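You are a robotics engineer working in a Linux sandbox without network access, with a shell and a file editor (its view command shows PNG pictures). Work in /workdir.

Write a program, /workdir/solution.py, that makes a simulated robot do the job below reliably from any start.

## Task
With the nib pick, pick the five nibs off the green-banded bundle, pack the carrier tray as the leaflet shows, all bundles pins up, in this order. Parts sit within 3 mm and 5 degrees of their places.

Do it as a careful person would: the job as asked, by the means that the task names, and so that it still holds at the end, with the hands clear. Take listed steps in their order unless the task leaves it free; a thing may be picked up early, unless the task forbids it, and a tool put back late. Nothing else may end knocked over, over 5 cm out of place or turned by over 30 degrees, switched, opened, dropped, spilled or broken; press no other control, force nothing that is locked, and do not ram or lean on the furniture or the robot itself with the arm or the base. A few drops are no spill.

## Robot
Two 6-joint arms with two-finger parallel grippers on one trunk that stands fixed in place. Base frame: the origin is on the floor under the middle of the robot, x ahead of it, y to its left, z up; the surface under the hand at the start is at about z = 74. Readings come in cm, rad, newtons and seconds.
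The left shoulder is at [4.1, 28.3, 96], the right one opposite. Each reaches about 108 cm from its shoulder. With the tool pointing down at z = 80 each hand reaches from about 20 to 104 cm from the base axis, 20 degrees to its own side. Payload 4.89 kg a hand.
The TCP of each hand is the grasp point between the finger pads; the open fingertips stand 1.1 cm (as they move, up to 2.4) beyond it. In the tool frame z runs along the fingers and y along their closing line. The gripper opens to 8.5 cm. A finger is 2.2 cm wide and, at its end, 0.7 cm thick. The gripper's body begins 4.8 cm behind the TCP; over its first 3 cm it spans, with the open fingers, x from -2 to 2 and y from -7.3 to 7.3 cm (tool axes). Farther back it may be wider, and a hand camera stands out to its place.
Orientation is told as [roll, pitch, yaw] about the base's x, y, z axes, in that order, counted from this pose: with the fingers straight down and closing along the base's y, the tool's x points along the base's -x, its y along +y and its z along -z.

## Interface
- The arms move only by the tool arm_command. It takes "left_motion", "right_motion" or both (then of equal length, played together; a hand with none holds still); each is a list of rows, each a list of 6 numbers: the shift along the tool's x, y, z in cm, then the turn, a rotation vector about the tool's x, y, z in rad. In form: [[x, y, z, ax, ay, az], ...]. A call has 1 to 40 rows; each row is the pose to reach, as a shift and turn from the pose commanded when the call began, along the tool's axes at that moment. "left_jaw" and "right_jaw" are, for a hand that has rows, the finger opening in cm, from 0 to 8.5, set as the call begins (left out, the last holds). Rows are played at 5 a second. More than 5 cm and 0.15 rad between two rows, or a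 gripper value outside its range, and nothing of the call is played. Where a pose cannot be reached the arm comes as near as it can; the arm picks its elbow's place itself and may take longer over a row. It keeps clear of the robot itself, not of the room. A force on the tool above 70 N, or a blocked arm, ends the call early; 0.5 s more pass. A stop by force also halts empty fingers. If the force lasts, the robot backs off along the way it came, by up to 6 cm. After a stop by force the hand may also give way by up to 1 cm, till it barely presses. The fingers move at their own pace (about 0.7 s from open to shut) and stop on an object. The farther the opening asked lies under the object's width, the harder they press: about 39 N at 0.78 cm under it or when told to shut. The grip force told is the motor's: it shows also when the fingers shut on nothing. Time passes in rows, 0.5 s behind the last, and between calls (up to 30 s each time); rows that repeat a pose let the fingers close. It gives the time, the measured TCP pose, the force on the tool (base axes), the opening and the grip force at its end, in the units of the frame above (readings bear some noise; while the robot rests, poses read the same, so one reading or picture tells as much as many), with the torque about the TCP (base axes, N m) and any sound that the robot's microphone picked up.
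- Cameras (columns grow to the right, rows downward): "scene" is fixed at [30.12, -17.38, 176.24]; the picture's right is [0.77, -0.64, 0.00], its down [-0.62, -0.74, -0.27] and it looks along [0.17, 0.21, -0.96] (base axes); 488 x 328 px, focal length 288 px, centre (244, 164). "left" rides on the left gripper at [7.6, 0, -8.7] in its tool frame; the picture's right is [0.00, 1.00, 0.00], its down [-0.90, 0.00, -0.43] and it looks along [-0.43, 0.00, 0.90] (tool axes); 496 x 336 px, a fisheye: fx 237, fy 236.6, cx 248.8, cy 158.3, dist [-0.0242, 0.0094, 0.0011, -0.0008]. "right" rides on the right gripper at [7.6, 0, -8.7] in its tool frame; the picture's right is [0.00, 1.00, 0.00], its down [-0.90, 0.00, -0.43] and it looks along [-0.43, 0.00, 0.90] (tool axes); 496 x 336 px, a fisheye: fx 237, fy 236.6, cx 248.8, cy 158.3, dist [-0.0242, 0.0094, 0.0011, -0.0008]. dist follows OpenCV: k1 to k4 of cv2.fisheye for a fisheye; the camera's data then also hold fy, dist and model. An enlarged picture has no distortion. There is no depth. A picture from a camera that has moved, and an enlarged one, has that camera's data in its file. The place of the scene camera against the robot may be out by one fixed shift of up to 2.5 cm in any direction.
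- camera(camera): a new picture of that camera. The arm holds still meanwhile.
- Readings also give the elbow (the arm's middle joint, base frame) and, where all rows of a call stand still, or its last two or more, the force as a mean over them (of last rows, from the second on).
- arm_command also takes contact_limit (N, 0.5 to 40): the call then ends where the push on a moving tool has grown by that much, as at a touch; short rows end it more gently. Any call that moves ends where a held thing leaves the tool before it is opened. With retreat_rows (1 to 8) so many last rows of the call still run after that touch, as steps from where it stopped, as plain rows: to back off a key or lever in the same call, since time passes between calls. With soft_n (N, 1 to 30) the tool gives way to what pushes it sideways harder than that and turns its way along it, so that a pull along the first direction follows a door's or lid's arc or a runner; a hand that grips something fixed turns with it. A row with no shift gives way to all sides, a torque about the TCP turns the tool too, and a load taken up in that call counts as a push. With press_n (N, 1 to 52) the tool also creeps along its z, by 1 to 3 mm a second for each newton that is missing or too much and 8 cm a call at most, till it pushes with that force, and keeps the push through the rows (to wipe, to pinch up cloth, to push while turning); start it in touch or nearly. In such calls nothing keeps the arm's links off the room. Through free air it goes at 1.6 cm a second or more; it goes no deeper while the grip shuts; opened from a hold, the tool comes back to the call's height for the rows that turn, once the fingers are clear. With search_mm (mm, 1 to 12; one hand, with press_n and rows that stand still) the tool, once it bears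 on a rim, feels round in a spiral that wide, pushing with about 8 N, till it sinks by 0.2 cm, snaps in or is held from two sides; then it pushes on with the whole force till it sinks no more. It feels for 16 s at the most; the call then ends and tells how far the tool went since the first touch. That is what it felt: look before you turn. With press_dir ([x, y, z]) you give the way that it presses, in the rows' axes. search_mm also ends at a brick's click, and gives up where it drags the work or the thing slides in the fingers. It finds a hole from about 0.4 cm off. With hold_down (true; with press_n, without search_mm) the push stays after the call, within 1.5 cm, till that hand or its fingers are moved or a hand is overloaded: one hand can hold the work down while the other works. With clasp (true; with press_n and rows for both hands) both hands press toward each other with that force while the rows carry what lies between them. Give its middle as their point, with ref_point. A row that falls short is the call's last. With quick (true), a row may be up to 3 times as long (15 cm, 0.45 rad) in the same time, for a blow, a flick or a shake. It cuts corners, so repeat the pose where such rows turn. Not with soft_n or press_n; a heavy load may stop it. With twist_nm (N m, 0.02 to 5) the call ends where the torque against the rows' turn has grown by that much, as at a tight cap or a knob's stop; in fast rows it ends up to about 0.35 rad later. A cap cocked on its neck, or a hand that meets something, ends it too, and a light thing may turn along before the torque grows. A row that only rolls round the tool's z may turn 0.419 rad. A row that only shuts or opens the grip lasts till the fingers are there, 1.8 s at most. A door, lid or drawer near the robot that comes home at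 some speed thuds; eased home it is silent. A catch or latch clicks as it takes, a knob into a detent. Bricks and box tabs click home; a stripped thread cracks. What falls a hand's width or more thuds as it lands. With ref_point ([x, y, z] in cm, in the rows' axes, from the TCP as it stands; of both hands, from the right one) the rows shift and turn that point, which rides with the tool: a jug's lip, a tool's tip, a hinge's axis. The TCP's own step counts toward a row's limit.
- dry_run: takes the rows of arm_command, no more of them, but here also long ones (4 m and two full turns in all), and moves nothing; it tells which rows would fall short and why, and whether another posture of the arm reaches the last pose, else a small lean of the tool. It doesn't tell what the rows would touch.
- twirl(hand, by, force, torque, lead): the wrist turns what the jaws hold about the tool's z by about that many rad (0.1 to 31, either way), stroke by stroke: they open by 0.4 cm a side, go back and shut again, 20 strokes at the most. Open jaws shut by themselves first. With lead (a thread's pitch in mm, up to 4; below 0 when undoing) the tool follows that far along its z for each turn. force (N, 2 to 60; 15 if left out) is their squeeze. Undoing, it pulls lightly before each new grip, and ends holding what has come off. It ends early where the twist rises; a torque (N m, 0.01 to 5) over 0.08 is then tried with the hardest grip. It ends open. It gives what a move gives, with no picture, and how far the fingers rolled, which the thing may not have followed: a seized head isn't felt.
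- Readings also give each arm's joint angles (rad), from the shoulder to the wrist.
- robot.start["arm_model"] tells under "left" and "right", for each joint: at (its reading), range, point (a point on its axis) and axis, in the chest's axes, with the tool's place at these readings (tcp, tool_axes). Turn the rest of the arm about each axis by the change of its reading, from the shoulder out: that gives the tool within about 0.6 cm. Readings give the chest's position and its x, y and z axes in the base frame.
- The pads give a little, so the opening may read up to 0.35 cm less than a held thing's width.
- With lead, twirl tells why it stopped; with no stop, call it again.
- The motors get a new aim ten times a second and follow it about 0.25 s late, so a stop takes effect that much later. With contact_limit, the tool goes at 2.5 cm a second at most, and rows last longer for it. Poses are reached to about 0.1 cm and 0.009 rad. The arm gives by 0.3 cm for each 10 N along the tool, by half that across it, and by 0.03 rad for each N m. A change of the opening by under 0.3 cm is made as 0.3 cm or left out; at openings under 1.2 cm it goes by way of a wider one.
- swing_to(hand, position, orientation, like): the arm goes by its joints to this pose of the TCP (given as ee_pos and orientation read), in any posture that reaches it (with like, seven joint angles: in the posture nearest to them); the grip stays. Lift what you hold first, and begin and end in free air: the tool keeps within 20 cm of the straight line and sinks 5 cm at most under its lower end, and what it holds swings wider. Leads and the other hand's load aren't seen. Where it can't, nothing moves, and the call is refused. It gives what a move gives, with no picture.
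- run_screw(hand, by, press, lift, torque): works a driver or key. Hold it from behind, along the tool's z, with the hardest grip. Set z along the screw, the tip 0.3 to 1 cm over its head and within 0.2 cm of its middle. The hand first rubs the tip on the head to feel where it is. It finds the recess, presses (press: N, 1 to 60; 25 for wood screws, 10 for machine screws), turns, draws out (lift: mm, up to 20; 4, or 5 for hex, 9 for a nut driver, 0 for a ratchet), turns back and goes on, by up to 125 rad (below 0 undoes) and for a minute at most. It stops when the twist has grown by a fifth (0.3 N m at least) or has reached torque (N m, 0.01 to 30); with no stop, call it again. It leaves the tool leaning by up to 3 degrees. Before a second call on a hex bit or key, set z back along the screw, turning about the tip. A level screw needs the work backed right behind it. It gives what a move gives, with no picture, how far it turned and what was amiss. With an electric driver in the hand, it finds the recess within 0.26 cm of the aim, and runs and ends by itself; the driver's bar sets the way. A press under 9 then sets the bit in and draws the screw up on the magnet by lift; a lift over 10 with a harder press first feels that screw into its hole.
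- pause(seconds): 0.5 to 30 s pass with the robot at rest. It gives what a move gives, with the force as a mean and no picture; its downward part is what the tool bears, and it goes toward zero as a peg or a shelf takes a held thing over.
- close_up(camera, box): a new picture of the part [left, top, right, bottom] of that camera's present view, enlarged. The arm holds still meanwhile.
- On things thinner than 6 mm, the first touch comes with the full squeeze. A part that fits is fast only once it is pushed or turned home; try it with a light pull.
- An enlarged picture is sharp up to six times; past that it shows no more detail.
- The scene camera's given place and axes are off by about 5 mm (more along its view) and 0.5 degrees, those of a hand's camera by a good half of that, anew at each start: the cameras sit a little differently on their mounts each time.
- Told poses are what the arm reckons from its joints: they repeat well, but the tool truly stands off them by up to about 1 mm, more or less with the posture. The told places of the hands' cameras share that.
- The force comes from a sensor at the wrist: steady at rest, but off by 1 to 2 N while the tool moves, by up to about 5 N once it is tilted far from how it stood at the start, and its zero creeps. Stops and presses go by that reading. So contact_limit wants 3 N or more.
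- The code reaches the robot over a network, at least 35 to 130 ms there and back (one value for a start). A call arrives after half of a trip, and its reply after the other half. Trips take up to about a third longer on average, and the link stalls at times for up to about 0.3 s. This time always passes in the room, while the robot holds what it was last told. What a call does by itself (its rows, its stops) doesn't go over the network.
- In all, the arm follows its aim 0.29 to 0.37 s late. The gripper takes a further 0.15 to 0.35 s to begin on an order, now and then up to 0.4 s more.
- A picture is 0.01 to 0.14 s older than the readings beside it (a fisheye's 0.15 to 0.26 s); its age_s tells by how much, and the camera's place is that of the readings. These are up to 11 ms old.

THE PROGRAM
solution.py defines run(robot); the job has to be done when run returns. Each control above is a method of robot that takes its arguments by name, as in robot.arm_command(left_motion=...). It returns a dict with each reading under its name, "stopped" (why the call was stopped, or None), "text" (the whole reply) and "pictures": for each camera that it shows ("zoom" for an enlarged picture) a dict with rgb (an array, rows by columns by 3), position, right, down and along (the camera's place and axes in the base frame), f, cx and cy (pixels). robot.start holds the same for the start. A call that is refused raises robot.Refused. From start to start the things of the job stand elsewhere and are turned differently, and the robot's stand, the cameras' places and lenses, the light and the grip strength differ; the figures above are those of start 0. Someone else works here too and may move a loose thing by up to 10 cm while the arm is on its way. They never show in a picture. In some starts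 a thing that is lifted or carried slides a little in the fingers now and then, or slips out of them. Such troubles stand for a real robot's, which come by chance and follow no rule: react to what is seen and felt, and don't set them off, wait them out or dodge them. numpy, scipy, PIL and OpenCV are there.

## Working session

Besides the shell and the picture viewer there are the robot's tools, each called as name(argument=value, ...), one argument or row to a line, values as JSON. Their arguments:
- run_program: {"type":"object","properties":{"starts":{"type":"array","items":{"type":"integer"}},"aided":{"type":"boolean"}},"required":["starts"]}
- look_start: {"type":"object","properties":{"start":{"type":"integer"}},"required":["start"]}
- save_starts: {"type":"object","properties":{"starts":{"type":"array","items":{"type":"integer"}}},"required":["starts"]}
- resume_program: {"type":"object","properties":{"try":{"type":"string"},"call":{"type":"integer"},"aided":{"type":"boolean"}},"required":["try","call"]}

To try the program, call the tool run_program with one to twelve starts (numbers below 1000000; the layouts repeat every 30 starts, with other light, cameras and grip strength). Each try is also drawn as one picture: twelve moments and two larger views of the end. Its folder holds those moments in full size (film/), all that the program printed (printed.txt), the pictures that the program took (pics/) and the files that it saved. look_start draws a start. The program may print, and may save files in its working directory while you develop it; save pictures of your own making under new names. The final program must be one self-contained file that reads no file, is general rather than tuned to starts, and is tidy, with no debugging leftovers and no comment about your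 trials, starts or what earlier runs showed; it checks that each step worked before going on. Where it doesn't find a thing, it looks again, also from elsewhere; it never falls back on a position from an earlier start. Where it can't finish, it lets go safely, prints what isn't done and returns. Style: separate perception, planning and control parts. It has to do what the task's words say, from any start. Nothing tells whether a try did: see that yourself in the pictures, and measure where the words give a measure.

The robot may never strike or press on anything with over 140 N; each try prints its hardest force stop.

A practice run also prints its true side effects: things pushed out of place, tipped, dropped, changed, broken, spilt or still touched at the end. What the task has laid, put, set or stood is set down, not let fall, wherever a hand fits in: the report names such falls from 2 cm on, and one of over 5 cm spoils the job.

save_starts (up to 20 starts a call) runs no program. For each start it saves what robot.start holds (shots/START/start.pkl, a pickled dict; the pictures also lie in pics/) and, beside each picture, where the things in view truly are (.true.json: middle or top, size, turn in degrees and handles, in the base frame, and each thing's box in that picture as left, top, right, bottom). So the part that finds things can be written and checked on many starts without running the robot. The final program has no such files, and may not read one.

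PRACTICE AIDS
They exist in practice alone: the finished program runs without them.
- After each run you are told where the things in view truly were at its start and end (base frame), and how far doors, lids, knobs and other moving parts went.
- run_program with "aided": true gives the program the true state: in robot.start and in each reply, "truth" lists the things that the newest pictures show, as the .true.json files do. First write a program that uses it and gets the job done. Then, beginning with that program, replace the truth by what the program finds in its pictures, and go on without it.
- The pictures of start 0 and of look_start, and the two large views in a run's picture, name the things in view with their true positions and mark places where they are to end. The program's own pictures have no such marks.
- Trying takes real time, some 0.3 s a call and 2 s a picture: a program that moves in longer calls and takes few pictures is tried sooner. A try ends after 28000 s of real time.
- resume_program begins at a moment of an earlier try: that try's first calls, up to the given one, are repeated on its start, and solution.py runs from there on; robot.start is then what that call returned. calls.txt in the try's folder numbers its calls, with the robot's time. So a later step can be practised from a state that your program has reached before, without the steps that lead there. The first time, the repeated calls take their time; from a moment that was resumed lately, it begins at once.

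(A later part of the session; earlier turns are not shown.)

```bash
cd /workdir && cat src/j_room.py src/k_plan.py
```

```text
# ------------------------------------------------ planning: the bench's things

class Block:
    """A box whose edges along z are rounded."""

    def __init__(self, pose, half, radius=0.0):
        self.pose, self.half, self.radius = pose, np.array(half, float), radius

    def distances(self, points):
        beyond = np.abs(self.pose.local(points)) - self.half
        flat, high = beyond[..., :2] + self.radius, beyond[..., 2]
        side = np.linalg.norm(np.maximum(flat, 0), axis=-1) + np.minimum(flat.max(axis=-1), 0) - self.radius
        return np.hypot(np.maximum(side, 0), np.maximum(high, 0)) + np.minimum(np.maximum(side, high), 0)

    def solid(self):
        x, y, z = self.half
        if not self.radius:
            return self.pose(box(x, y, -z, z))
        return self.pose(np.vstack([rounded(x, y, self.radius, level) for level in (-z, z)]))


def slab(half_x, half_y, low, high, x=0.0, y=0.0, radius=0.0):
    return Block(Pose([x, y, (low + high) / 2]), (half_x, half_y, (high - low) / 2), radius)


def walls(half_x, half_y, thick, high):
    return ([slab(thick / 2, half_y, 0, high, x=side * (half_x - thick / 2)) for side in (-1, 1)]
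            + [slab(half_x, thick / 2, 0, high, y=side * (half_y - thick / 2)) for side in (-1, 1)])


SHAPES = {
    "bundle": [slab(2.1, 2.1, 0, RIM, radius=2.1), slab(1.3, 1.3, RIM, PINS, radius=1.3)],
    "divider": [slab(DIVIDER_HALF, DIVIDER_THICK / 2, -DIVIDER_HEIGHT / 2, DIVIDER_HEIGHT / 2)],
    "pick": [slab(NEEDLE, 0.6, -PICK_RADIUS, PICK_RADIUS)],
    "rest": [slab(3.9, 1.4, 0, 0.4, x=-0.55)] + [slab(0.4, 1.35, 0, 1.9, x=x) for x in (-3.3, 2.2)],
    "hood": [slab(HOOD_HALF, HOOD_HALF, 0, HOOD_ROOF), slab(1.3, 1.3, HOOD_ROOF, KNOB_TOP, radius=1.3)],
    "tray": walls(7.95, 7.95, 0.6, TRAY_RIM) + walls(8.4, 8.4, 0.6, TRAY_LEDGE) + [slab(7.5, 7.5, 0, TRAY_FLOOR)],
    "rack": [slab(6.0, 5.8, 0, 1.6), slab(1.2, 8.1, 0, 0.7)],
    "obstacle": [slab(3.0, 3.0, 0, 4.0, radius=3.0)],
    "bin": walls(*BIN_HALF, 0.9, BIN_RIM) + walls(*BIN_HALF, 1.4, 1.5) + walls(*BIN_HALF, 1.9, 0.8),
}
SHAPES["green bundle"] = SHAPES["bundle"]


class Thing:
    """Something on the bench or in a hand, as it was last seen."""

    def __init__(self, kind, pose):
        self.kind, self.pose, self.shape = kind, pose, SHAPES[kind]
        self.seat = None  # its pose in the tray, once it is packed
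        self.lost = False

    def missing(self, reason):
        """Notes that the thing has to be found again, and gives the trouble to raise."""
        self.lost, self.seat = True, None
        return Trouble(reason)

    @property
    def middle(self):
        return self.pose([0, 0, BAND]) if self.kind in BUNDLES else self.pose.p

    def blocks(self):
        return [Block(self.pose @ part.pose, part.half, part.radius) for part in self.shape]

    def solids(self):
        return [block.solid() for block in self.blocks()]

    def cloud(self):
        """Points all over the thing, in its own frame."""
        return np.vstack([filled(block.solid(), 1.0) for block in self.shape])


def filled(solid, spacing):
    """Points about `spacing` apart on the lines between the corners of a convex solid."""
    corners = solid[np.unique(np.round(solid / spacing * 2), axis=0, return_index=True)[1]] if len(solid) > 16 else solid
    lines = [np.linspace(a, b, 2 + int(np.linalg.norm(a - b) / spacing)) for a, b in itertools.combinations(corners, 2)]
    points = np.vstack([corners] + lines)
    return np.vstack([corners, points[np.unique(np.round(points / spacing), axis=0, return_index=True)[1]]])


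@functools.lru_cache(maxsize=None)
def gripper_cloud(gap):
    """Points all over the gripper, its camera and the wrist, in the tool frame."""
    profile = lambda corners, half: np.array([[x, y, z] for x, z in corners for y in (-half, half)])
    rear = [profile([(9, -8.3), (10, -10.5), (7.7, -11.6), (6.5, -9.3), (3, -10), (3, -12)], 1.3),
            box(1.3, 1.3, -12, -8.3, x=-4.3), np.vstack([ring(3.9, -9.5, 8), ring(5.0, -24, 8)])]
    solids = gripper_solids(gap)
    return np.vstack([filled(solid, 0.45) for solid in solids[:2]] + [filled(solid, 1.2) for solid in solids[2:] + rear])


class Bench:
    """What is known of the table and the things on it."""

    BACKDROP_LEAN = np.radians(25)

    def __init__(self):
        self.things = []
        self.backdrop = (np.zeros(1), np.full(1, 500.0))
        self.front = 0.0

    def all(self, *kinds):
        return [thing for thing in self.things if thing.kind in kinds]

    def one(self, kind):
        return next(iter(self.all(kind)), None)

    def loose(self, *kinds):
        return [thing for thing in self.all(*kinds) if not thing.seat]

    def add(self, kind, pose):
        self.things.append(Thing(kind, pose))
        return self.things[-1]

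    def update(self, thing, pose):
        """Notes a thing's new pose; the tray takes along what is packed in it."""
        if thing.kind == "tray":
            quarters = round(wrap(thing.pose.yaw - pose.yaw) / (np.pi / 2))
            pose = pose @ Pose(R=about_z(quarters * np.pi / 2))
            for packed in self.things:
                if packed.seat:
                    packed.pose = pose @ thing.pose.inverse() @ packed.pose
        thing.pose = pose

    def floor(self, point):
        """The height of what a bundle at this place rests on."""
        for thing in self.all("bin", "tray"):
            half, floor = (BIN_HALF, BIN_FLOOR) if thing.kind == "bin" else (8.0, TRAY_FLOOR)
            if np.all(np.abs(thing.pose.local([point[0], point[1], TABLE])[:2]) < half):
                return TABLE + floor
        return TABLE

    def in_container(self, points):
        """Which points lie over a bin or the tray."""
        return np.any([np.all(np.abs(thing.pose.local(points)[..., :2]) < (BIN_HALF if thing.kind == "bin" else 8.4), axis=-1)
                       for thing in self.all("bin", "tray") if not thing.lost], axis=0)

    def middle_line(self):
        return np.mean([thing.pose.p[1] for thing in self.all("bin")])

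    def register(self, kind, pose, count):
        """Takes note of a thing that was seen: a known one, a lost one, or a new one of `count` in all."""
        seen = Thing(kind, pose)
        kin = self.all(*(BUNDLES if kind in BUNDLES else [kind]))
        twins = [thing for thing in kin if not thing.lost and np.linalg.norm(thing.middle - seen.middle) < 2.0]
        lost = [thing for thing in self.all(kind) if thing.lost]
        if twins or self.before_backdrop(seen.middle) < 0 or seen.middle[0] < self.front - 3:
            return
        if lost:
            thing = min(lost, key=lambda thing: apart(thing.middle, seen.middle))
            thing.lost = False
            self.update(thing, pose)
        elif len(self.all(kind)) < count:
            self.things.append(seen)

    def add_fixtures(self):
        """The pick's rest and the dividers' rack, which lie under what they carry."""
        pick, poses = self.one("pick").pose, [thing.pose for thing in self.all("divider") if not lying(thing.pose)]
        self.add("rest", pick.shifted(-UP * PICK_REST))
        in_row = lambda a, b: abs(a.local(b.p)[0]) < 0.7 and abs(wrap(a.local(b.p)[1], RACK_PITCH)) < 0.3
        if poses:
            last = max(poses, key=lambda a: (sum(in_row(a, b) for b in poses), a.p[0]))
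            yaw = wrap(last.yaw + np.pi / 2, np.pi)
            self.add("rack", Pose([*(last.p - heading(yaw) * 1.5 * RACK_PITCH)[:2], TABLE], about_z(yaw)))

    def top(self):
        return max([TABLE + TRAY_FLOOR + PINS] + [thing.pose.p[2] + KNOB_TOP for thing in self.all("hood") if thing.seat])

    def before_backdrop(self, points):
        foot = np.interp(points[..., 1], *self.backdrop)
        return (foot - points[..., 0]) * np.cos(self.BACKDROP_LEAN) + (points[..., 2] - TABLE) * np.sin(self.BACKDROP_LEAN)

    def distances(self, points, without=()):
        """How far each point is from the things and the backdrop, up to 3 cm."""
        nearest = np.minimum(self.before_backdrop(points), 3.0)
        low = points[..., 2] < self.top() + 3
        if low.any():
            some = points[low]
            centre, span = (some.max(axis=0) + some.min(axis=0)) / 2, np.linalg.norm(np.ptp(some, axis=0)) / 2
            for block in [block for thing in self.things if thing not in without and not thing.lost for block in thing.blocks()]:
                if np.linalg.norm(block.pose.p - centre) < span + np.linalg.norm(block.half) + 3:
                    nearest[low] = np.minimum(nearest[low], block.distances(some))
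        return nearest

    def clearance(self, tool, gap, without=()):
        """How far the gripper stays from the things and the table."""
        points = tool(gripper_cloud(round(gap, 1)))
        return min(self.distances(points, without).min(), points[:, 2].min() - TABLE)


# ---------------------------------------------------------- planning: grasps
# A grasp generator gives (cost, tool pose) for a thing's pose.

WIDTH = {"bundle": 4.03, "green bundle": 4.03, "divider": 0.3, "pick": 1.04, "hood": 2.5, "tray": 1.04}
WIDE, NARROW = 1.55, 0.78  # by how much the fingers open beyond a thing's width
TOP_GRIP = 6.53
STAND_OFF = 6.0


def is_flat(thing):
    return thing.kind == "divider" and lying(thing.pose)


def grip_width(thing, tool):
    """How wide a thing is between the fingers."""
    edgewise = thing.kind == "divider" and abs(tool.R[:, 1] @ thing.pose.R[:, 2]) > 0.7
    return DIVIDER_HEIGHT if edgewise else WIDTH[thing.kind]


def top_grasps(tray, pose):
    """Straight down on a standing bundle; the tray's diagonals are among the directions."""
    for yaw in wrap(tray.pose.yaw + np.radians(np.arange(0, 180, 15)), np.pi):
        yield abs(yaw) / 3, Pose(pose.p + UP * TOP_GRIP, tool_axes(yaw))


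def leaning_grasps(pose):
    """On a bundle's pin half, leaning toward the pins, so that it can be stood up or laid down."""
    axis = pose.R[:, 2]
    backs = [heading(a) for a in np.radians(np.arange(0, 360, 30))] if upright(pose) else [UP]
    spots = ((4.3, 0.8), (3.6, 0.8), (4.3, 1.35))
    for back, lean, (along, out), camera in itertools.product(backs, np.radians([45, 37, 53, 29]), spots, (-1, 1)):
        z = -(axis * np.sin(lean) + back * np.cos(lean))
        y = camera * np.cross(axis, back)
        axes = np.column_stack([np.cross(y, z), y, z])
        yield abs(lean - np.pi / 4) * 2 - along / 2 + out - axes[2, 0] / 4, Pose(pose.p + axis * along + back * out, axes)


def pick_grasps(pose):
    """Leaning back from the needle, so that the hand's camera looks along the pick."""
    axes = tool_axes(pose.yaw + np.pi, -np.pi / 4)
    yield 0.0, Pose(pose.p - pose.R[:, 0] + UP * max(1.3, TABLE + 2.62 - pose.p[2]), axes)


def divider_grasps(pose):
    """On the faces of a standing divider; a far one is leant toward the robot or taken off its middle."""
    crest = crest_of(pose)
    racked = crest.p[2] > TABLE + DIVIDER_HEIGHT + RACK_FLOOR * 0.55
    tilts = (0, 0.04, -0.04, 0.08, -0.08) if racked else (0, 0.08, -0.08, 0.16, -0.16, 0.25, -0.25, 0.35, -0.35)
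    for yaw, tilt, pitch in itertools.product((0, np.pi), tilts, (0, 0.2, -0.2)):
        foot = crest @ Pose(-UP * DIVIDER_HEIGHT, turn([tilt, 0, 0]))
        tips = foot @ Pose(UP * (2.0 + 0.3 * (not racked)), tool_axes(yaw, pitch))
        yield 6 * abs(tilt) + 3 * abs(pitch), tips @ Pose(-UP * fingertip(0.3))


def edge_grasps(pose):
    """Across a flat divider, near an end, so that the other hand can take its middle."""
    for along, end, yaw in itertools.product((6.3, 5.5, 7.0, 7.4, 7.7, 7.9, 4.0, 0.0), (-1, 1), (0, np.pi)):
        tips = Pose(pose.p - UP * 0.02, about_z(pose.yaw)) @ Pose([end * along, 0, 0], tool_axes(yaw))
        yield abs(along - 6.3), tips @ Pose(-UP * fingertip(DIVIDER_HEIGHT))


def knob_grasps(pose):
    """On the hood's knob, square to its sides; pitched where that helps to reach it."""
    for quarter, pitch in itertools.product(range(4), (0, 0.2, 0.35, 0.5, 0.65)):
        tips = pose @ Pose(UP * (HOOD_ROOF + 0.35 + 1.1 * np.sin(pitch)), tool_axes(quarter * np.pi / 2, pitch))
        yield 2 * pitch + abs(wrap(pose.yaw + quarter * np.pi / 2)) / 5, tips @ Pose(-UP * fingertip(2.5))


def wall_grasps(pose):
    """On a wall of the tray, over its flange."""
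    for quarter, along, yaw, pitch in itertools.product(range(4), (0, -5, 5), (0, np.pi), (0, 0.25, 0.5)):
        tips = pose @ Pose(R=about_z(quarter * np.pi / 2)) @ Pose([along, 7.87, 2.2], tool_axes(yaw, pitch))
        yield pitch + abs(along) / 15, tips @ Pose(-UP * fingertip(1.0))


def backed(tool, distance):
    """The tool drawn back along its fingers."""
    return tool @ Pose(-UP * distance)


def workable_grasps(arm, bench, thing, grasps):
    """The grasps that an arm can reach and that leave room for the fingers, each with its opening, the best first."""
    rated = []
    for cost, tool in grasps(thing.pose):
        ease = min(arm.ease(tool), arm.ease(backed(tool, 2.5)))
        if ease < 0.02 or arm.ease(arm.within(backed(tool, STAND_OFF))) < 0:
            continue
        for narrower, opening in enumerate(grip_width(thing, tool) + np.array([WIDE, NARROW])):
            room = min(bench.clearance(backed(tool, d), opening, [thing]) + d / 5 for d in (0, 1, 2.5, STAND_OFF))
            if room > 0.05:
                rated.append((cost + 0.1 / (room + 0.05) + 0.05 / ease + 0.2 * narrower, tool, opening))
    return [grasp[1:] for grasp in sorted(rated, key=lambda grasp: grasp[0])]


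def centred(kind, held):
    """A thing's pose in the tool frame once the closing fingers have lined it up."""
    for axis in {"divider": np.argsort(np.abs(held.R[1]))[:2], "pick": (0,), "tray": ()}.get(kind, (2,)):
        line = held.R[:, axis]
        held = Pose(held.p, turn(np.cross(line, unit(line * [1, 0, 1]))) @ held.R)
    return Pose(held.p * [1, kind == "tray", 1], held.R)


def way_out(bench, thing):
    """A small sideways shift that lets a flat divider rise past what overhangs it."""
    points = thing.pose(thing.cloud()) + np.outer(np.arange(0.1, 2.6, 0.4), UP)[:, None]
    room = lambda shift: min(bench.distances(points + shift, [thing]).min(), 0.3) - np.linalg.norm(shift) / 10
    return max((thing.pose.R[:, 2] * [1, 1, 0] * aside for aside in np.arange(-0.6, 0.61, 0.1)), key=room)


def nearest_grasp(grasps, former):
    return min((tool for _, tool in grasps), key=lambda tool: pose_distance(tool, former), default=None)


# ---------------------------------------------------------- planning: places

CELLS = [np.array([i, j, 0.0]) * CELL + UP * TRAY_FLOOR for i in (-1, 0, 1) for j in (-1, 0, 1) if i or j]
MIDDLE_CELL = UP * TRAY_FLOOR
HOOD_SEAT = Pose(UP * TRAY_LEDGE)

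# Two dividers with the slots up, then two across them with the slots down.
DIVIDER_SEATS = [Pose(R=about_z(layer * np.pi / 2)) @ Pose([0, side * SLOT, TRAY_FLOOR + DIVIDER_HEIGHT / 2], way_up)
                 for layer, way_up in enumerate((np.eye(3), HALF_TURN)) for side in (-1, 1)]

# Heights over the seat: to hover at, of its mouth, and under which a thing is in; then the step
# of a sideways search for the mouth, and the push in N that tells of a stop.
Fit = collections.namedtuple("Fit", "hover mouth sunk play push")
FITS = {"bundle": Fit(8.2, 3.8, 1.5, 0.25, 4), "divider": Fit(5.6, 3.95, 1.2, 0.13, 6), "hood": Fit(5.4, 1.12, 0.5, 0.17, 5)}
FITS["green bundle"] = FITS["bundle"]


def seat_under(tray, thing):
    """The seat that a thing is seen to be in, or None."""
    seats = {"bundle": map(Pose, CELLS), "green bundle": [Pose(MIDDLE_CELL)], "divider": DIVIDER_SEATS, "hood": [HOOD_SEAT]}
    pose = tray.inverse() @ thing.pose
    return next((seat for seat in seats.get(thing.kind, []) if np.linalg.norm(pose.p - seat.p) < 0.8 and pose.R[:, 2] @ seat.R[:, 2] > 0.9), None)


def equivalent_seats(kind, seat, held):
    """The poses in the tray that are as good as `seat`, for a thing held at `held` in the tool frame."""
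    if kind in BUNDLES:
        facing = bearing(held.R.T @ [-1.0, 0, 0])
        return [Pose(seat.p, about_z(np.pi / 4 + k * np.pi / 2 - facing)) for k in range(4)]
    count = 4 if kind == "hood" else 2
    return [seat @ Pose(R=about_z(k * 2 * np.pi / count)) for k in range(count)]


def easiest_seat(arm, bench, kind, seat, held):
    """The equivalent seat that the arm serves best, or None."""
    tray, rated = bench.one("tray").pose, []
    for option in equivalent_seats(kind, seat, held):
        tool = tray @ option @ held.inverse()
        ease = min(arm.ease(tool), arm.ease(tool.shifted(UP * 7)))
        if ease > 0.02 and bench.before_backdrop(tool(gripper_cloud(4.0))).min() > 0.5:
            rated.append((abs(wrap(bearing(-tool.R[:, 0]) - bearing(tool.p - arm.points[0]))) + 0.1 / ease, option))
    return min(rated, key=lambda pair: pair[0])[1] if rated else None


def tray_slack(arms, bench, tray):
    """By how much the places in a tray lie within reach and before the backdrop."""
    cells = tray(CELLS)
    left, right = (arms[name].slack(cells) for name in HANDS)
    order = np.argsort(right - left)
    dividers = arms["left"].slack(tray([seat.p for seat in DIVIDER_SEATS]))
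    return min(left[order[:4]].min(), right[order[4:]].min(), dividers.min(), bench.before_backdrop(cells).min() - 2.5)


def tray_moves(arms, bench, without):
    """Poses with everything in reach that the tray can be slid to, the nearest first."""
    tray = bench.one("tray")
    rim = np.vstack([filled(box(8.4, 0, z, z, y=8.4), 1.0) @ about_z(k * np.pi / 2).T for k in range(4) for z in (0.2, 2.0, 3.2)])
    room = lambda pose: bench.distances(pose(rim), [tray] + without).min()
    steps = itertools.product(np.arange(-30, 9, 1.0), np.arange(-18, 18.1, 1.5), np.radians([0, -15, 15, -28, 28]))
    steps = sorted(steps, key=lambda step: np.hypot(*step[:2]) + 12 * abs(step[2]))
    least = min(room(tray.pose) - 0.1, 0.5)
    for margin, (dx, dy, dyaw) in itertools.product((0.8, 0.1), steps):
        goal = Pose(tray.pose.p + [dx, dy, 0], about_z(dyaw) @ tray.pose.R)
        if tray_slack(arms, bench, goal) > margin and goal(rim)[:, 0].min() > bench.front and room(goal) > margin + 0.4:
            if all(room(tray.pose.blend(goal, share)) > least for share in np.arange(0.1, 1, 0.1)):
                yield goal


def sliding_grasps(arm, bench, goal, pose):
    """The grasps on the tray's wall that also serve where it is slid to."""
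    for (cost, tool), (_, there) in zip(wall_grasps(pose), wall_grasps(goal)):
        if arm.ease(there) > 0.1 and bench.clearance(there, WIDTH["tray"] + WIDE, [bench.one("tray")]) > 0.3:
            yield cost, tool


def free_spots(arm, bench, near, without, radius):
    """Places in a bin or on the table with `radius` cm of room round them, the nearest first."""
    grid = np.moveaxis(np.mgrid[-24:24.1:1.5, -30:30.1:1.5], 0, -1).reshape(-1, 2)
    spots = np.column_stack([near[:2] + grid, np.full(len(grid), TABLE)])
    spots = spots[(spots[:, 0] > bench.front + radius + 1) & (arm.slack(spots) > 3)]
    ys = [thing.pose.p[1] for thing in bench.all("bin")]
    spots = spots[(spots[:, 1] > min(ys) - 10) & (spots[:, 1] < max(ys) + 10)]
    spots[:, 2] = [bench.floor(spot) for spot in spots]
    blocks = [block for thing in bench.things if thing not in without for block in thing.blocks()]
    room = np.min([block.distances(spots + UP * z) for block in blocks for z in (0.3, 2.0)] + [bench.before_backdrop(spots) - 4], axis=0)
    cost = np.linalg.norm((spots - near)[:, :2], axis=1) / 6 - np.minimum(room, radius + 2)
    return [spots[i] for i in np.argsort(cost) if room[i] > radius]


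def standing_place(arm, bench, thing, held, near, keep_off):
    """A free pose in which a held thing can be put down and be taken again from above, or None."""
    base, width = Pose(), grip_width(thing, thing.pose @ held.inverse())
    if thing.kind == "divider":
        upward = int(np.abs(held.R[2]).argmax())
        side = -np.sign(held.R[2, upward])
        base = Pose(UP * thing.shape[0].half[upward], turn([side * np.pi / 2 if upward == 1 else (side < 0) * np.pi, 0, 0]))
    facing, body = bearing(base.R @ held.R.T @ [-0.3, 0, -1]), base(thing.cloud())
    room = 2.2 if width == DIVIDER_HEIGHT else 0.7
    for spot in free_spots(arm, bench, near, [thing], 9.0 if thing.kind == "hood" else 3.0)[:150]:
        if any(apart(spot, point) < 15.5 for point in keep_off) or (spot[2] > TABLE and thing.kind not in BUNDLES):
            continue
        for yaw in np.radians(sorted(range(0, 360, 30), key=lambda degrees: abs(degrees - 180))):
            place = Pose(spot, about_z(yaw - facing))
            tool = place @ base @ held.inverse()
            if (bench.distances(place(body), [thing]).min() > room and place(body)[:, 0].min() > bench.front
                    and min(arm.ease(tool), arm.ease(tool.shifted(UP * 9))) > 0.2
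                    and bench.clearance(tool.shifted(UP * 0.6 * (room > 1)), width + WIDE, [thing]) > 0.55):
                return place @ base
    return None


def hand_over(arms, bench, giver, held, slots_up):
    """Tool poses for the hand that holds a divider by its edges, and for the other, which takes it by its faces."""
    slant = np.array([0, SIDE[giver], 1]) / np.sqrt(2)
    face, slots = slant * -np.sign(held.R[2, 1]), slant * [1, -1, 1] * (1 if slots_up else -1)
    options = []
    for swing, yaw in itertools.product((0, 0.3, -0.3), (0, np.pi)):
        divider = Pose([bench.front + 14, bench.middle_line(), bench.top() + 5],
                       about_z(swing) @ np.column_stack([np.cross(face, slots), face, slots]))
        giving, crest = divider @ held.inverse(), divider @ Pose(R=np.eye(3) if slots_up else HALF_TURN)
        taking = crest @ Pose([-0.8 * np.sign(crest.local(giving.p)[0]), 0, 0.1 + fingertip(0.3)], tool_axes(yaw))
        options.append((min(arms[giver].ease(giving), arms[OTHER[giver]].ease(taking), 0.5) - abs(swing) / 10, giving, taking))
    return max(options, key=lambda option: option[0])[1:]


# The green bundle is held with its cap toward the right hand, whose needle comes up at it from the side.

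CAP_NORMAL = np.array([0.0, -0.966, 0.259])
PICKING_AXES = tool_axes(-np.pi / 2, -np.pi / 3)


def showing_pose(bench, held):
    """The pose in which the held green bundle shows its cap, over the free strip between the bins."""
    back = np.cross(CAP_NORMAL, [1.0, 0, 0])
    frame = Pose([bench.front + 11, bench.middle_line() + 3, bench.top() + 6.5],
                 np.column_stack([back, np.cross(back, CAP_NORMAL), -CAP_NORMAL]))
    return frame @ Pose(R=about_z(-bearing(held.R.T @ -UP)))


def needle_at(point, held):
    """The tool pose that puts the held pick's needle at a point."""
    return Pose(point - PICKING_AXES @ held([NEEDLE, 0, 0]), PICKING_AXES)


def vantage(arm, bench, target, distance, yaw=0.0, pitch=-0.15, lean=0.0, roll=0.0):
    """A tool pose from which the hand's camera sees a point from about that distance, or None."""
    outward = bearing(np.asarray(target) - arm.points[0])
    for extra in np.arange(0, 0.9, 0.1):
        axes = turn(heading(outward + np.pi / 2) * -extra) @ turn(heading(yaw) * lean) @ tool_axes(yaw, pitch) @ about_z(roll)
        for reach in np.arange(distance, distance + 16, 2.0):
            tool = Pose(np.asarray(target) - axes @ (CAMERA_AT + reach * (CAMERA_AXIS + [0.11, 0, 0.05])), axes)
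            points = tool(gripper_cloud(8.5))
            if points[:, 2].min() > bench.top() + 5 and bench.before_backdrop(points).min() > 2:
                break
        if arm.ease(tool) > 0.1 and bench.before_backdrop(points).min() > 2:
            return tool
    return None


def sweep(arm, start, joints, goal, spacing):
    """Poses along a straight way to `goal`, turning the way that the joints allow."""
    there = arm.posture(goal)
    if there is None:
        raise Trouble(f"a hand cannot reach {goal.p.round()}")
    first, last = (turn_vector(pose.R @ arm.chain(q)[0].R.T) for pose, q in ((start, joints), (goal, there)))
    count = 1 + int(max(np.linalg.norm(goal.p - start.p) / spacing, np.abs(there - joints).max() / 0.11))
    return [Pose(start.p + (goal.p - start.p) * share,
                 turn(first * (1 - share) + last * share) @ arm.chain(joints + (there - joints) * share)[0].R)
            for share in np.linspace(0, 1, count + 1)]


def way_over(arm, bench, start, joints, goal, cloud):
    """Poses that lead to `goal` with gripper and load (`cloud`) above everything and before the backdrop."""
    poses = sweep(arm, start, joints, goal, 4.0)
    lifts = np.array([max(0.0, bench.top() + 1.2 - pose(cloud)[:, 2].min()) for pose in poses])
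    lifts[1:-1] = ndimage.maximum_filter1d(lifts, 3)[1:-1]
    way = []
    for index, (pose, lift) in enumerate(zip(poses, lifts)):
        pose = pose.shifted(UP * lift)
        if 0 < index < len(poses) - 1:
            pose = pose.shifted([np.clip(bench.before_backdrop(pose(cloud)).min() - 1.5, -10, 0), 0, 0])
        way.append(arm.within(pose) if lift or 0 < index < len(poses) - 1 else pose)
    return way + [goal]
```

```bash
cd /workdir && cat src/m_ctl.py src/n_scout.py src/i_refit.py
```

```text
# ----------------------------------------------------------- control: a hand

class Hand:
    """One arm with its gripper and camera; takes poses in the base frame."""

    ROW_CM, ROW_RAD, ROWS = 4.5, 0.14, 40

    def __init__(self, robot, name, bench):
        self.robot, self.name, self.bench, self.partner = robot, name, bench, None
        start = robot.start
        self.arm = ArmModel(start["arm_model"][name], np.array(start["chest position"], float))
        self.correction = np.zeros(6)
        self.load, self.held, self.width = None, None, 0.0  # the thing in the fingers, its pose in the tool frame, its width
        self.note(start)
        self.aim, self.jaw = self.pose, None
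        self.lens = start["pictures"].get(name) or robot.camera(camera=name)["pictures"][name]
        self.mounts = [self.pose.inverse() @ camera_pose(self.lens)]

    def note(self, reply):
        get = lambda key: np.array(reply[f"{self.name}_{key}"], float)
        self.pose = Pose(get("ee_pos"), Rotation.from_euler("xyz", get("orientation")).as_matrix() @ TOOL_DOWN)
        self.joints = get("joint angles")[ArmModel.USED]
        self.force, self.gap = get("force"), float(get("finger_gap"))
        if self.load:
            self.load.pose = self.pose @ self.held

    def play(self, poses, jaw=None, touching=False, **options):
        """Goes through the poses, one per row; tells why it was stopped, or None."""
        poses = list(poses)
        while poses:
            rows = [self.aim.twist_to(pose) for pose in poses[:self.ROWS]]
            rows = list(itertools.takewhile(lambda row: np.linalg.norm(row[3:]) < 2.0, rows))
            orders = {f"{self.name}_motion": [row.tolist() for row in rows]}
            if jaw is not None and jaw != self.jaw:
                self.jaw = orders[f"{self.name}_jaw"] = float(jaw)
            reply = self.robot.arm_command(**orders, **options)
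            self.note(reply)
            self.partner.note(reply)
            self.aim, poses = poses[len(rows) - 1], poses[len(rows):]
            miss = self.aim.twist_to(self.pose)
            astray = np.linalg.norm(miss[:3]) > 0.4 or np.linalg.norm(miss[3:]) > 0.03
            stopped = reply["stopped"] or ("fell short" if astray and not touching else None)
            log_reply(self, reply, stopped, miss)
            if stopped:
                self.aim = self.pose
            self.feel_load()
            self.partner.feel_load()
            if stopped:
                return stopped
        return None

    def feel_load(self):
        if self.load and self.gap < min(0.6 * self.width, self.width - 0.22):
            thing, self.load = self.load, None
            raise thing.missing(f"the {thing.kind} slipped out of the {self.name} hand")

    def line(self, goal, step=ROW_CM, start=None):
        start = start or self.aim
        twist = start.twist_to(goal)
        count = max(1, int(np.ceil(max(np.linalg.norm(twist[:3]) / step, np.linalg.norm(twist[3:]) / self.ROW_RAD))))
        return [start.blend(goal, (i + 1) / count) for i in range(count)]

    def follow(self, way, step=ROW_CM, rest=2, **options):
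        poses = [self.aim]
        for goal in way:
            if np.abs(poses[-1].twist_to(goal)).max() > 1e-6:
                poses += self.line(goal, step, poses[-1])
        return self.play(poses[1:] + poses[-1:] * max(rest, len(poses) < 2), **options)

    def move(self, goal, **options):
        return self.follow([goal], **options)

    def shift(self, by, **options):
        return self.move(self.arm.within(self.aim.shifted(by)), **options)

    def set_jaw(self, opening):
        return self.play([self.aim] * 5, jaw=opening, touching=True)

    def fly(self, goal, jaw=None):
        way = way_over(self.arm, self.bench, self.aim, self.joints, goal, self.cloud())
        stopped = self.follow(way, step=3.0 if self.load else self.ROW_CM, jaw=jaw)
        if stopped:
            raise Trouble(f"the {self.name} hand was stopped on its way: {stopped}")

    def park(self):
        spot = Pose([42, 43 * SIDE[self.name], 108], tool_axes(0))
        if apart(self.pose.p, spot.p) > 1:
            self.fly(spot)

    def travel(self, goal, jaw=None):
        """Goes over everything to a pose, with the other hand out of the way unless that holds something."""
        if not self.partner.load:
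            self.partner.park()
        self.fly(goal, None if self.load else jaw)

    def creep(self, goal, limit, step=0.5):
        """Moves slowly toward a pose; tells whether a push of `limit` N stopped it."""
        return bool(self.move(goal, step=step, contact_limit=limit, touching=True))

    def lower(self, goal, limit, mouth=0.0):
        """Lowers the tool till it bears on something, slowest near `goal` and the height `mouth`; tells how far above `goal` it is."""
        heights = [self.aim.p[2] - goal.p[2]]
        while heights[-1] > -0.8:
            heights.append(heights[-1] - (0.12 if -0.8 < heights[-1] - mouth < 0.8 or heights[-1] < 0.8 else 0.5))
        way = [goal.blend(self.aim, height / heights[0]) if height > 0 else goal.shifted(UP * height) for height in heights[1:]]
        self.play(way, contact_limit=limit, touching=True)
        return self.pose.p[2] - goal.p[2]

    def insert(self, goal, fit):
        """Lowers the load into a narrow seat; where it lands on the mouth, tries a little to each side."""
        height = self.lower(goal, fit.push, fit.mouth)
        for eighths in (0, 4, 2, 6, 1, 5, 3, 7):
            log("inserted", round(height, 2))
            if not fit.sunk < height < fit.mouth + 0.8:
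                break
            aside = goal.shifted(heading(goal.yaw + eighths * np.pi / 4) * fit.play * (1.3 if eighths % 2 else 1))
            self.follow([self.aim.shifted(UP * 0.7), aside.shifted(UP * (height + 0.7))], step=0.4, touching=True)
            height = self.lower(aside, fit.push, height)
        return height

    def grip(self, thing):
        self.width = grip_width(thing, self.pose)
        self.set_jaw(0.0)
        log("gap", self.gap)
        if abs(self.gap - self.width) > min(0.45, 0.75 * self.width):
            self.let_go()
            raise thing.missing(f"the fingers did not close on the {thing.kind}")
        self.load, self.held, thing.seat = thing, centred(thing.kind, self.pose.inverse() @ thing.pose), None

    def let_go(self, play=WIDE):
        """Opens the fingers and draws them back."""
        self.load = None
        self.set_jaw(self.width + play)
        self.move(backed(self.aim, 2.5), step=1.0, rest=0, touching=True)
        self.move(self.arm.within(backed(self.aim, STAND_OFF - 2.5)), step=2.0, touching=True)

    def cloud(self):
        """Points all over the gripper and its load, in the tool frame."""
        own = gripper_cloud(round(self.gap, 1))
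        return np.vstack([own, self.held(self.load.cloud())]) if self.load else own

    def mount(self):
        """The told place of the camera on the tool."""
        return Pose(np.mean([m.p for m in self.mounts], axis=0),
                    Rotation.from_matrix([m.R for m in self.mounts]).mean().as_matrix())

    def zoom(self, point, width):
        """An enlarged picture, about `width` cm wide, round a point."""
        lens = self.lens
        sight = (self.pose @ self.mount()).nudged(self.correction).local(point)
        aside = np.hypot(*sight[:2]) + 1e-9
        centre = np.array([lens["cx"], lens["cy"]]) + lens["f"] * sight[:2] / aside * np.arctan2(aside, sight[2])
        size = np.array(lens["rgb"].shape[1::-1])
        half = np.clip(lens["f"] * np.arctan(width / 2 / np.linalg.norm(sight)), 25, size.min() / 2)
        centre = np.clip(centre, half, size - half)
        reply = self.robot.close_up(camera=self.name, box=np.r_[centre - half, centre + half].tolist())
        view = View(reply["pictures"]["zoom"], self.correction)
        self.mounts.append(self.pose.inverse() @ view.told)
        view.tool = view.told @ self.mount().inverse()
        slack = 0.1 if self.correction.any() else 0.6
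        view.blocked = view.silhouette(map(view.tool, gripper_solids(self.gap)), view.focal * slack / 11)
        log_view(self, view)
        return view

    def panorama(self):
        return self.zoom(self.pose(CAMERA_AT + CAMERA_AXIS * 50), 200)


# ----------------------------------------------------------- control: looking

class Scout:
    """Looks for things with the hands' cameras and keeps the bench up to date."""

    CENTRE, HALF = np.array([75.0, 0.0]), np.array([45.0, 65.0])
    COUNTS = {"tray": 1, "bundle": 8, "green bundle": 1, "pick": 1, "divider": 4, "hood": 1}
    SPOT_SIZES = {"bundle": (3.0, 2.1), "green bundle": (3.0, 2.1), "pick": (5.5, 1.4), "divider": (8.5, 7.0)}
    CALIBRATION = [{}, {"roll": 1.5}, {"roll": -1.5}, {"lean": 0.5}, {"lean": -0.5}]

    def __init__(self, hands, bench):
        self.hands, self.bench = hands, bench
        self.panoramas, self.spots, self.overviews = [], [], 0

    def survey(self):
        self.overview()
        for hand in self.hands.values():
            self.find("tray")
            if not hand.correction.any():
                self.calibrate(hand)
        for kind in ("hood", "pick", "bundle", "green bundle", "divider"):
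            self.find(kind)
        self.bench.add_fixtures()

    def overview(self):
        """Wide pictures from high up: they show the bins, the backdrop, and pale spots worth a closer look."""
        bench, shift = self.bench, (0, 5, -5)[self.overviews % 3]
        self.panoramas, self.overviews = [], self.overviews + 1
        for hand in self.hands.values():
            for x in (56, 78):
                hand.travel(Pose([x + shift, 22 * SIDE[hand.name] + shift, 114], tool_axes(0)), jaw=8.5)
                self.panoramas.append(hand.panorama())
        bins, self.rough_tray = bins_and_tray(self.panoramas, self.CENTRE, self.HALF)
        if not bench.all("bin"):
            if len(bins) < 2:
                raise Trouble("the two bins are not in sight")
            for pose in bins:
                bench.add("bin", pose)
            bench.front = min(pose.p[0] for pose in bins) - BIN_HALF[0] - 1
        top, pale = pale_shares(self.panoramas, self.CENTRE, self.HALF, bench.front)
        bench.backdrop = backdrop_foot(top, (pale > 0) & (top.points[..., 0] > bench.front + 32))
        self.spots = pale_spots(top, (pale >= 0.5) & ~bench.in_container(top.points) & (bench.before_backdrop(top.points) > 0.5))

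    def calibrate(self, hand):
        """Finds how the hand's camera sits, from views of the tray."""
        tray = self.bench.one("tray")
        yaw, views = bearing(tray.pose.p - hand.arm.points[0]), []
        stations = [(np.zeros(3), options) for options in self.CALIBRATION]
        for shift, options in stations + [(heading(yaw + np.pi / 2) * side * 9, {}) for side in (-1, 1)]:
            tool = vantage(hand.arm, self.bench, tray.pose.p + shift, 29, yaw, 0.0, **options)
            if tool:
                hand.travel(tool, jaw=8.5)
                views.append(hand.zoom(tray.pose.p, 28))
        correction, pose, errors = calibrate(views, tray.pose, hand.correction)
        log("calibrated", hand.name, correction, pose.p, errors)
        if np.sum(errors < 0.06) < max(4, len(views) - 1):
            raise tray.missing("the views of the tray do not agree")
        hand.correction = correction
        self.bench.update(tray, pose)

    def hand_for(self, point):
        """The hand that reaches a point best; one that is already out is preferred, and one with a load is not sent away."""
        merit = lambda hand: hand.arm.slack(point) + 6 * (hand.pose.p[0] > 43) + 1000 * bool(hand.load)
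        return max(self.hands.values(), key=merit)

    def look(self, point, width=30, lean=0.0, hand=None):
        """A picture of a place from above, or None where no hand gets there."""
        hand = hand or self.hand_for(point)
        tool = vantage(hand.arm, self.bench, point, 0.93 * width, lean=lean)
        if tool is None:
            return None
        hand.travel(tool, jaw=8.5)
        view = hand.zoom(point, width)
        if hand.load and hand.load.kind != "hood":
            view.blocked |= view.silhouette(hand.load.solids(), 4)
        return view

    def likely_places(self, kind):
        bench = self.bench
        if kind == "tray":
            return [self.rough_tray.p] if self.rough_tray else []
        if kind == "hood":
            seen = [pose.p for view in self.panoramas for pose in knobs(view, self.CENTRE, self.HALF)
                    if bench.before_backdrop(pose.p) > 3 and not bench.in_container(pose.p)]
            return sorted(seen, key=lambda point: -sum(apart(point, other) < 4 for other in seen) + abs(point[1]) / 100)[:4]
        unlike = lambda spot: np.abs(np.sort(spot[1])[::-1] - self.SPOT_SIZES[kind]).sum() + abs(spot[0].p[1]) / 30
        containers = [thing.pose.p for thing in bench.all("bin")] if kind == "bundle" else []
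        return containers + [pose.p for pose, _ in sorted(self.spots, key=unlike)[:3]]

    def places(self, kind, last_seen):
        """Where to look, and with what sideways lean: likely places first, then the whole bench."""
        if last_seen:
            shifts = [np.zeros(3)] + [heading(k * np.pi / 2) * 8 for k in range(4)]
            yield from ((point + shift, 0.0) for shift in shifts for point in last_seen)
            if any(hand.load for hand in self.hands.values()):
                return
            yield from ((point, lean) for lean in (0.3, -0.3) for point in last_seen)
            self.overview()
        likely = self.likely_places(kind)
        if kind == "divider" and likely:
            yield from ((likely[0] + [dx, 0, 0], 0.0) for dx in (0, 8, -8))
        yield from ((point, lean) for lean in (0.0, 0.3, -0.3) for point in likely)
        for y, x in itertools.product((0, 18, -18, 36, -36), (10, 26, 42)):
            yield np.array([self.bench.front + x, self.bench.middle_line() + y, TABLE]), 0.0

    def find(self, kind):
        """Looks till every thing of a kind is accounted for."""
        bench, count = self.bench, self.COUNTS[kind]
        complete = lambda: sum(not thing.lost for thing in bench.all(kind)) >= count
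        if complete():
            return
        for point, lean in self.places(kind, [thing.middle for thing in bench.all(kind) if thing.lost]):
            point = np.array([max(point[0], bench.front + 5), point[1], TABLE + 2])
            view = self.look(point, 24 if kind in ("pick", "green bundle") else 30, lean)
            if view is None:
                continue
            for thing in bench.all("bin"):
                if apart(thing.pose.p, point) < 1:
                    thing.pose = refit("bin", view, thing.pose, bench.floor) or thing.pose
            for pose in detect(kind, view, point, 12, bench.floor):
                bench.register(kind, pose, count)
            log("looked for", kind, point, lean, np.array([thing.middle for thing in bench.all(kind) if not thing.lost]).round(1).tolist())
            if complete():
                return
        raise Trouble(f"a {kind} cannot be found")

    def find_lost(self):
        for kind in self.COUNTS:
            if any(thing.lost for thing in self.bench.all(kind)):
                self.find(kind)

    def screens(self, view, thing):
        """The pixels in which loads and packed things may hide a thing."""
        loads = [hand.load for hand in self.hands.values() if hand.load]
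        others = [other for other in self.bench.things if other is not thing and other.kind != "hood"
                  and (other in loads or other.seat and other.kind in BUNDLES)]
        return view.silhouette([solid for other in others for solid in other.solids()], 3)

    def confirm(self, view, thing):
        """Updates a resting thing from a close view."""
        pose = view and refit(thing.kind, view, thing.pose, self.bench.floor, self.screens(view, thing))
        if pose is None:
            raise thing.missing(f"the {thing.kind} is not where it was")
        log_change(thing, pose)
        self.bench.update(thing, pose)

    def check(self, hand, thing):
        """Takes a picture of a resting thing from where the hand is, and updates it."""
        self.confirm(hand.zoom(thing.middle + UP * 3 * (thing.kind == "tray"), 11 if thing.kind in BUNDLES else 26), thing)

    def check_load(self, hand):
        """Takes a picture of the thing in the fingers, and updates how it sits there."""
        thing = hand.load
        view = hand.zoom(thing.middle, 9 if thing.kind in BUNDLES else 14 if thing.kind == "pick" else 24)
        held = refit_held(thing.kind, view, hand.held)
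        if held is None:
            raise Trouble(f"the {thing.kind} does not show where it should be in the {hand.name} hand")
        log_change(thing, view.tool @ held)
        hand.held, thing.pose = held, view.tool @ held


# ------------------------------------------ perception: finding and following

def detect(kind, view, centre, half, floor):
    """Poses of the things of a kind that a view shows within about `half` cm of a point."""
    if kind in BUNDLES:
        return bundles(view, centre, half, floor, kind == "green bundle")
    if kind == "divider":
        return standing_dividers(view, centre, half) + flat_dividers(view, centre, half)
    return {"pick": picks, "hood": hoods, "tray": trays}[kind](view, centre, half)


def fit_divider(view, pose, freedoms):
    crest = crest_of(pose)
    fitted, share = fit_crest(view, crest, freedoms)
    return fitted @ crest.inverse() @ pose, share


def refit(kind, view, pose, floor, hidden=None):
    """The pose of a resting thing as a close view shows it; None if it is not about where it was."""
    former = pose
    if kind in BUNDLES and upright(pose):
        return next((found for found in standing_bundles(view, pose.p, 1.5, floor) if apart(found.p, pose.p) < 1.5), None)
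    if kind in BUNDLES:
        pose, share = fit_body(view, pose)
        share *= band_count(view, pose, kind == "green bundle") > 2
    elif kind == "divider" and lying(pose):
        return next((found for found in flat_dividers(view, pose.p, 2.0) if apart(found.p, pose.p) < 2.0), None)
    elif kind == "divider" and floor(pose.p) > TABLE + BIN_FLOOR:
        pose, share = fit_divider(view, pose, free(y=0.3, yaw=0.03))
    elif kind == "divider":
        pose, share = fit_divider(view, pose, free(x=0.3, y=0.3, z=0.3, yaw=0.03))
    elif kind == "pick":
        pose, share = fit_pick(view, pose, free(x=0.4, y=0.4, yaw=0.05))
    elif kind == "hood":
        pose, share = fit_blue(view, pose, KNOB_PARTS, free(x=0.5, y=0.5), 0.7)
        pose = fit_hood(view, pose, free(x=0.02, y=0.02, yaw=0.03), hidden)[0]
    elif kind == "bin":
        pose, share = fit_blue(view, pose, BIN_PARTS, free(x=1, y=1, yaw=0.1), 1.5)
    else:
        pose, share = fit_blue(view, pose, TRAY_PARTS, free(x=0.5, y=0.5, yaw=0.05), 0.8, hidden)
    log("refit", kind, round(share, 2))
    return pose if share > 0.4 and abs(pose.p[2] - former.p[2]) < 0.7 else None


def own_axes(tool, pose, twists):
    """Twists about the TCP, told in the axes of a thing in the fingers."""
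    held = tool.inverse() @ pose
    return np.hstack([(twists[:, :3] + np.cross(twists[:, 3:], held.p)) @ held.R, twists[:, 3:] @ held.R])


def refit_held(kind, view, held):
    """The pose in the tool frame of a thing in the fingers; None if the view does not show it there."""
    tool, pose, least = view.tool, view.tool @ held, 0.4
    sliding = free(x=0.2, y=0.05, z=0.3, pitch=0.04)
    if kind == "divider":
        pose, share = fit_divider(view, pose, free(x=0.2, y=0.05, yaw=0.004))
    elif kind in BUNDLES:
        (pose, share), least = fit_hanging(view, pose, own_axes(tool, pose, sliding)), 0.77
    else:
        # One picture tells little about distance and tilt, so these are fitted only once the thing is seen to have slid.
        fit, mark, spin = (fit_pick, [NEEDLE, 0, 0], 0.004) if kind == "pick" else (fit_hood, UP * HOOD_ROOF, 0.03)
        sight = unit(held(mark) - tool.local(view.eye.p))
        across = np.array([np.r_[np.cross(sight, [0, 0.2, 0]), 0, 0, 0], [0, 0.05, 0, 0, 0, 0]])
        for twists in (across, sliding):
            pose, share = fit(view, pose, np.vstack([own_axes(tool, pose, twists), free(yaw=spin)]))
            if share > 0.6 and np.linalg.norm(tool.local(pose(mark)) - held(mark)) < 0.2:
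                break
    log("refit_held", kind, round(share, 2))
    return tool.inverse() @ pose if share > least else None
```

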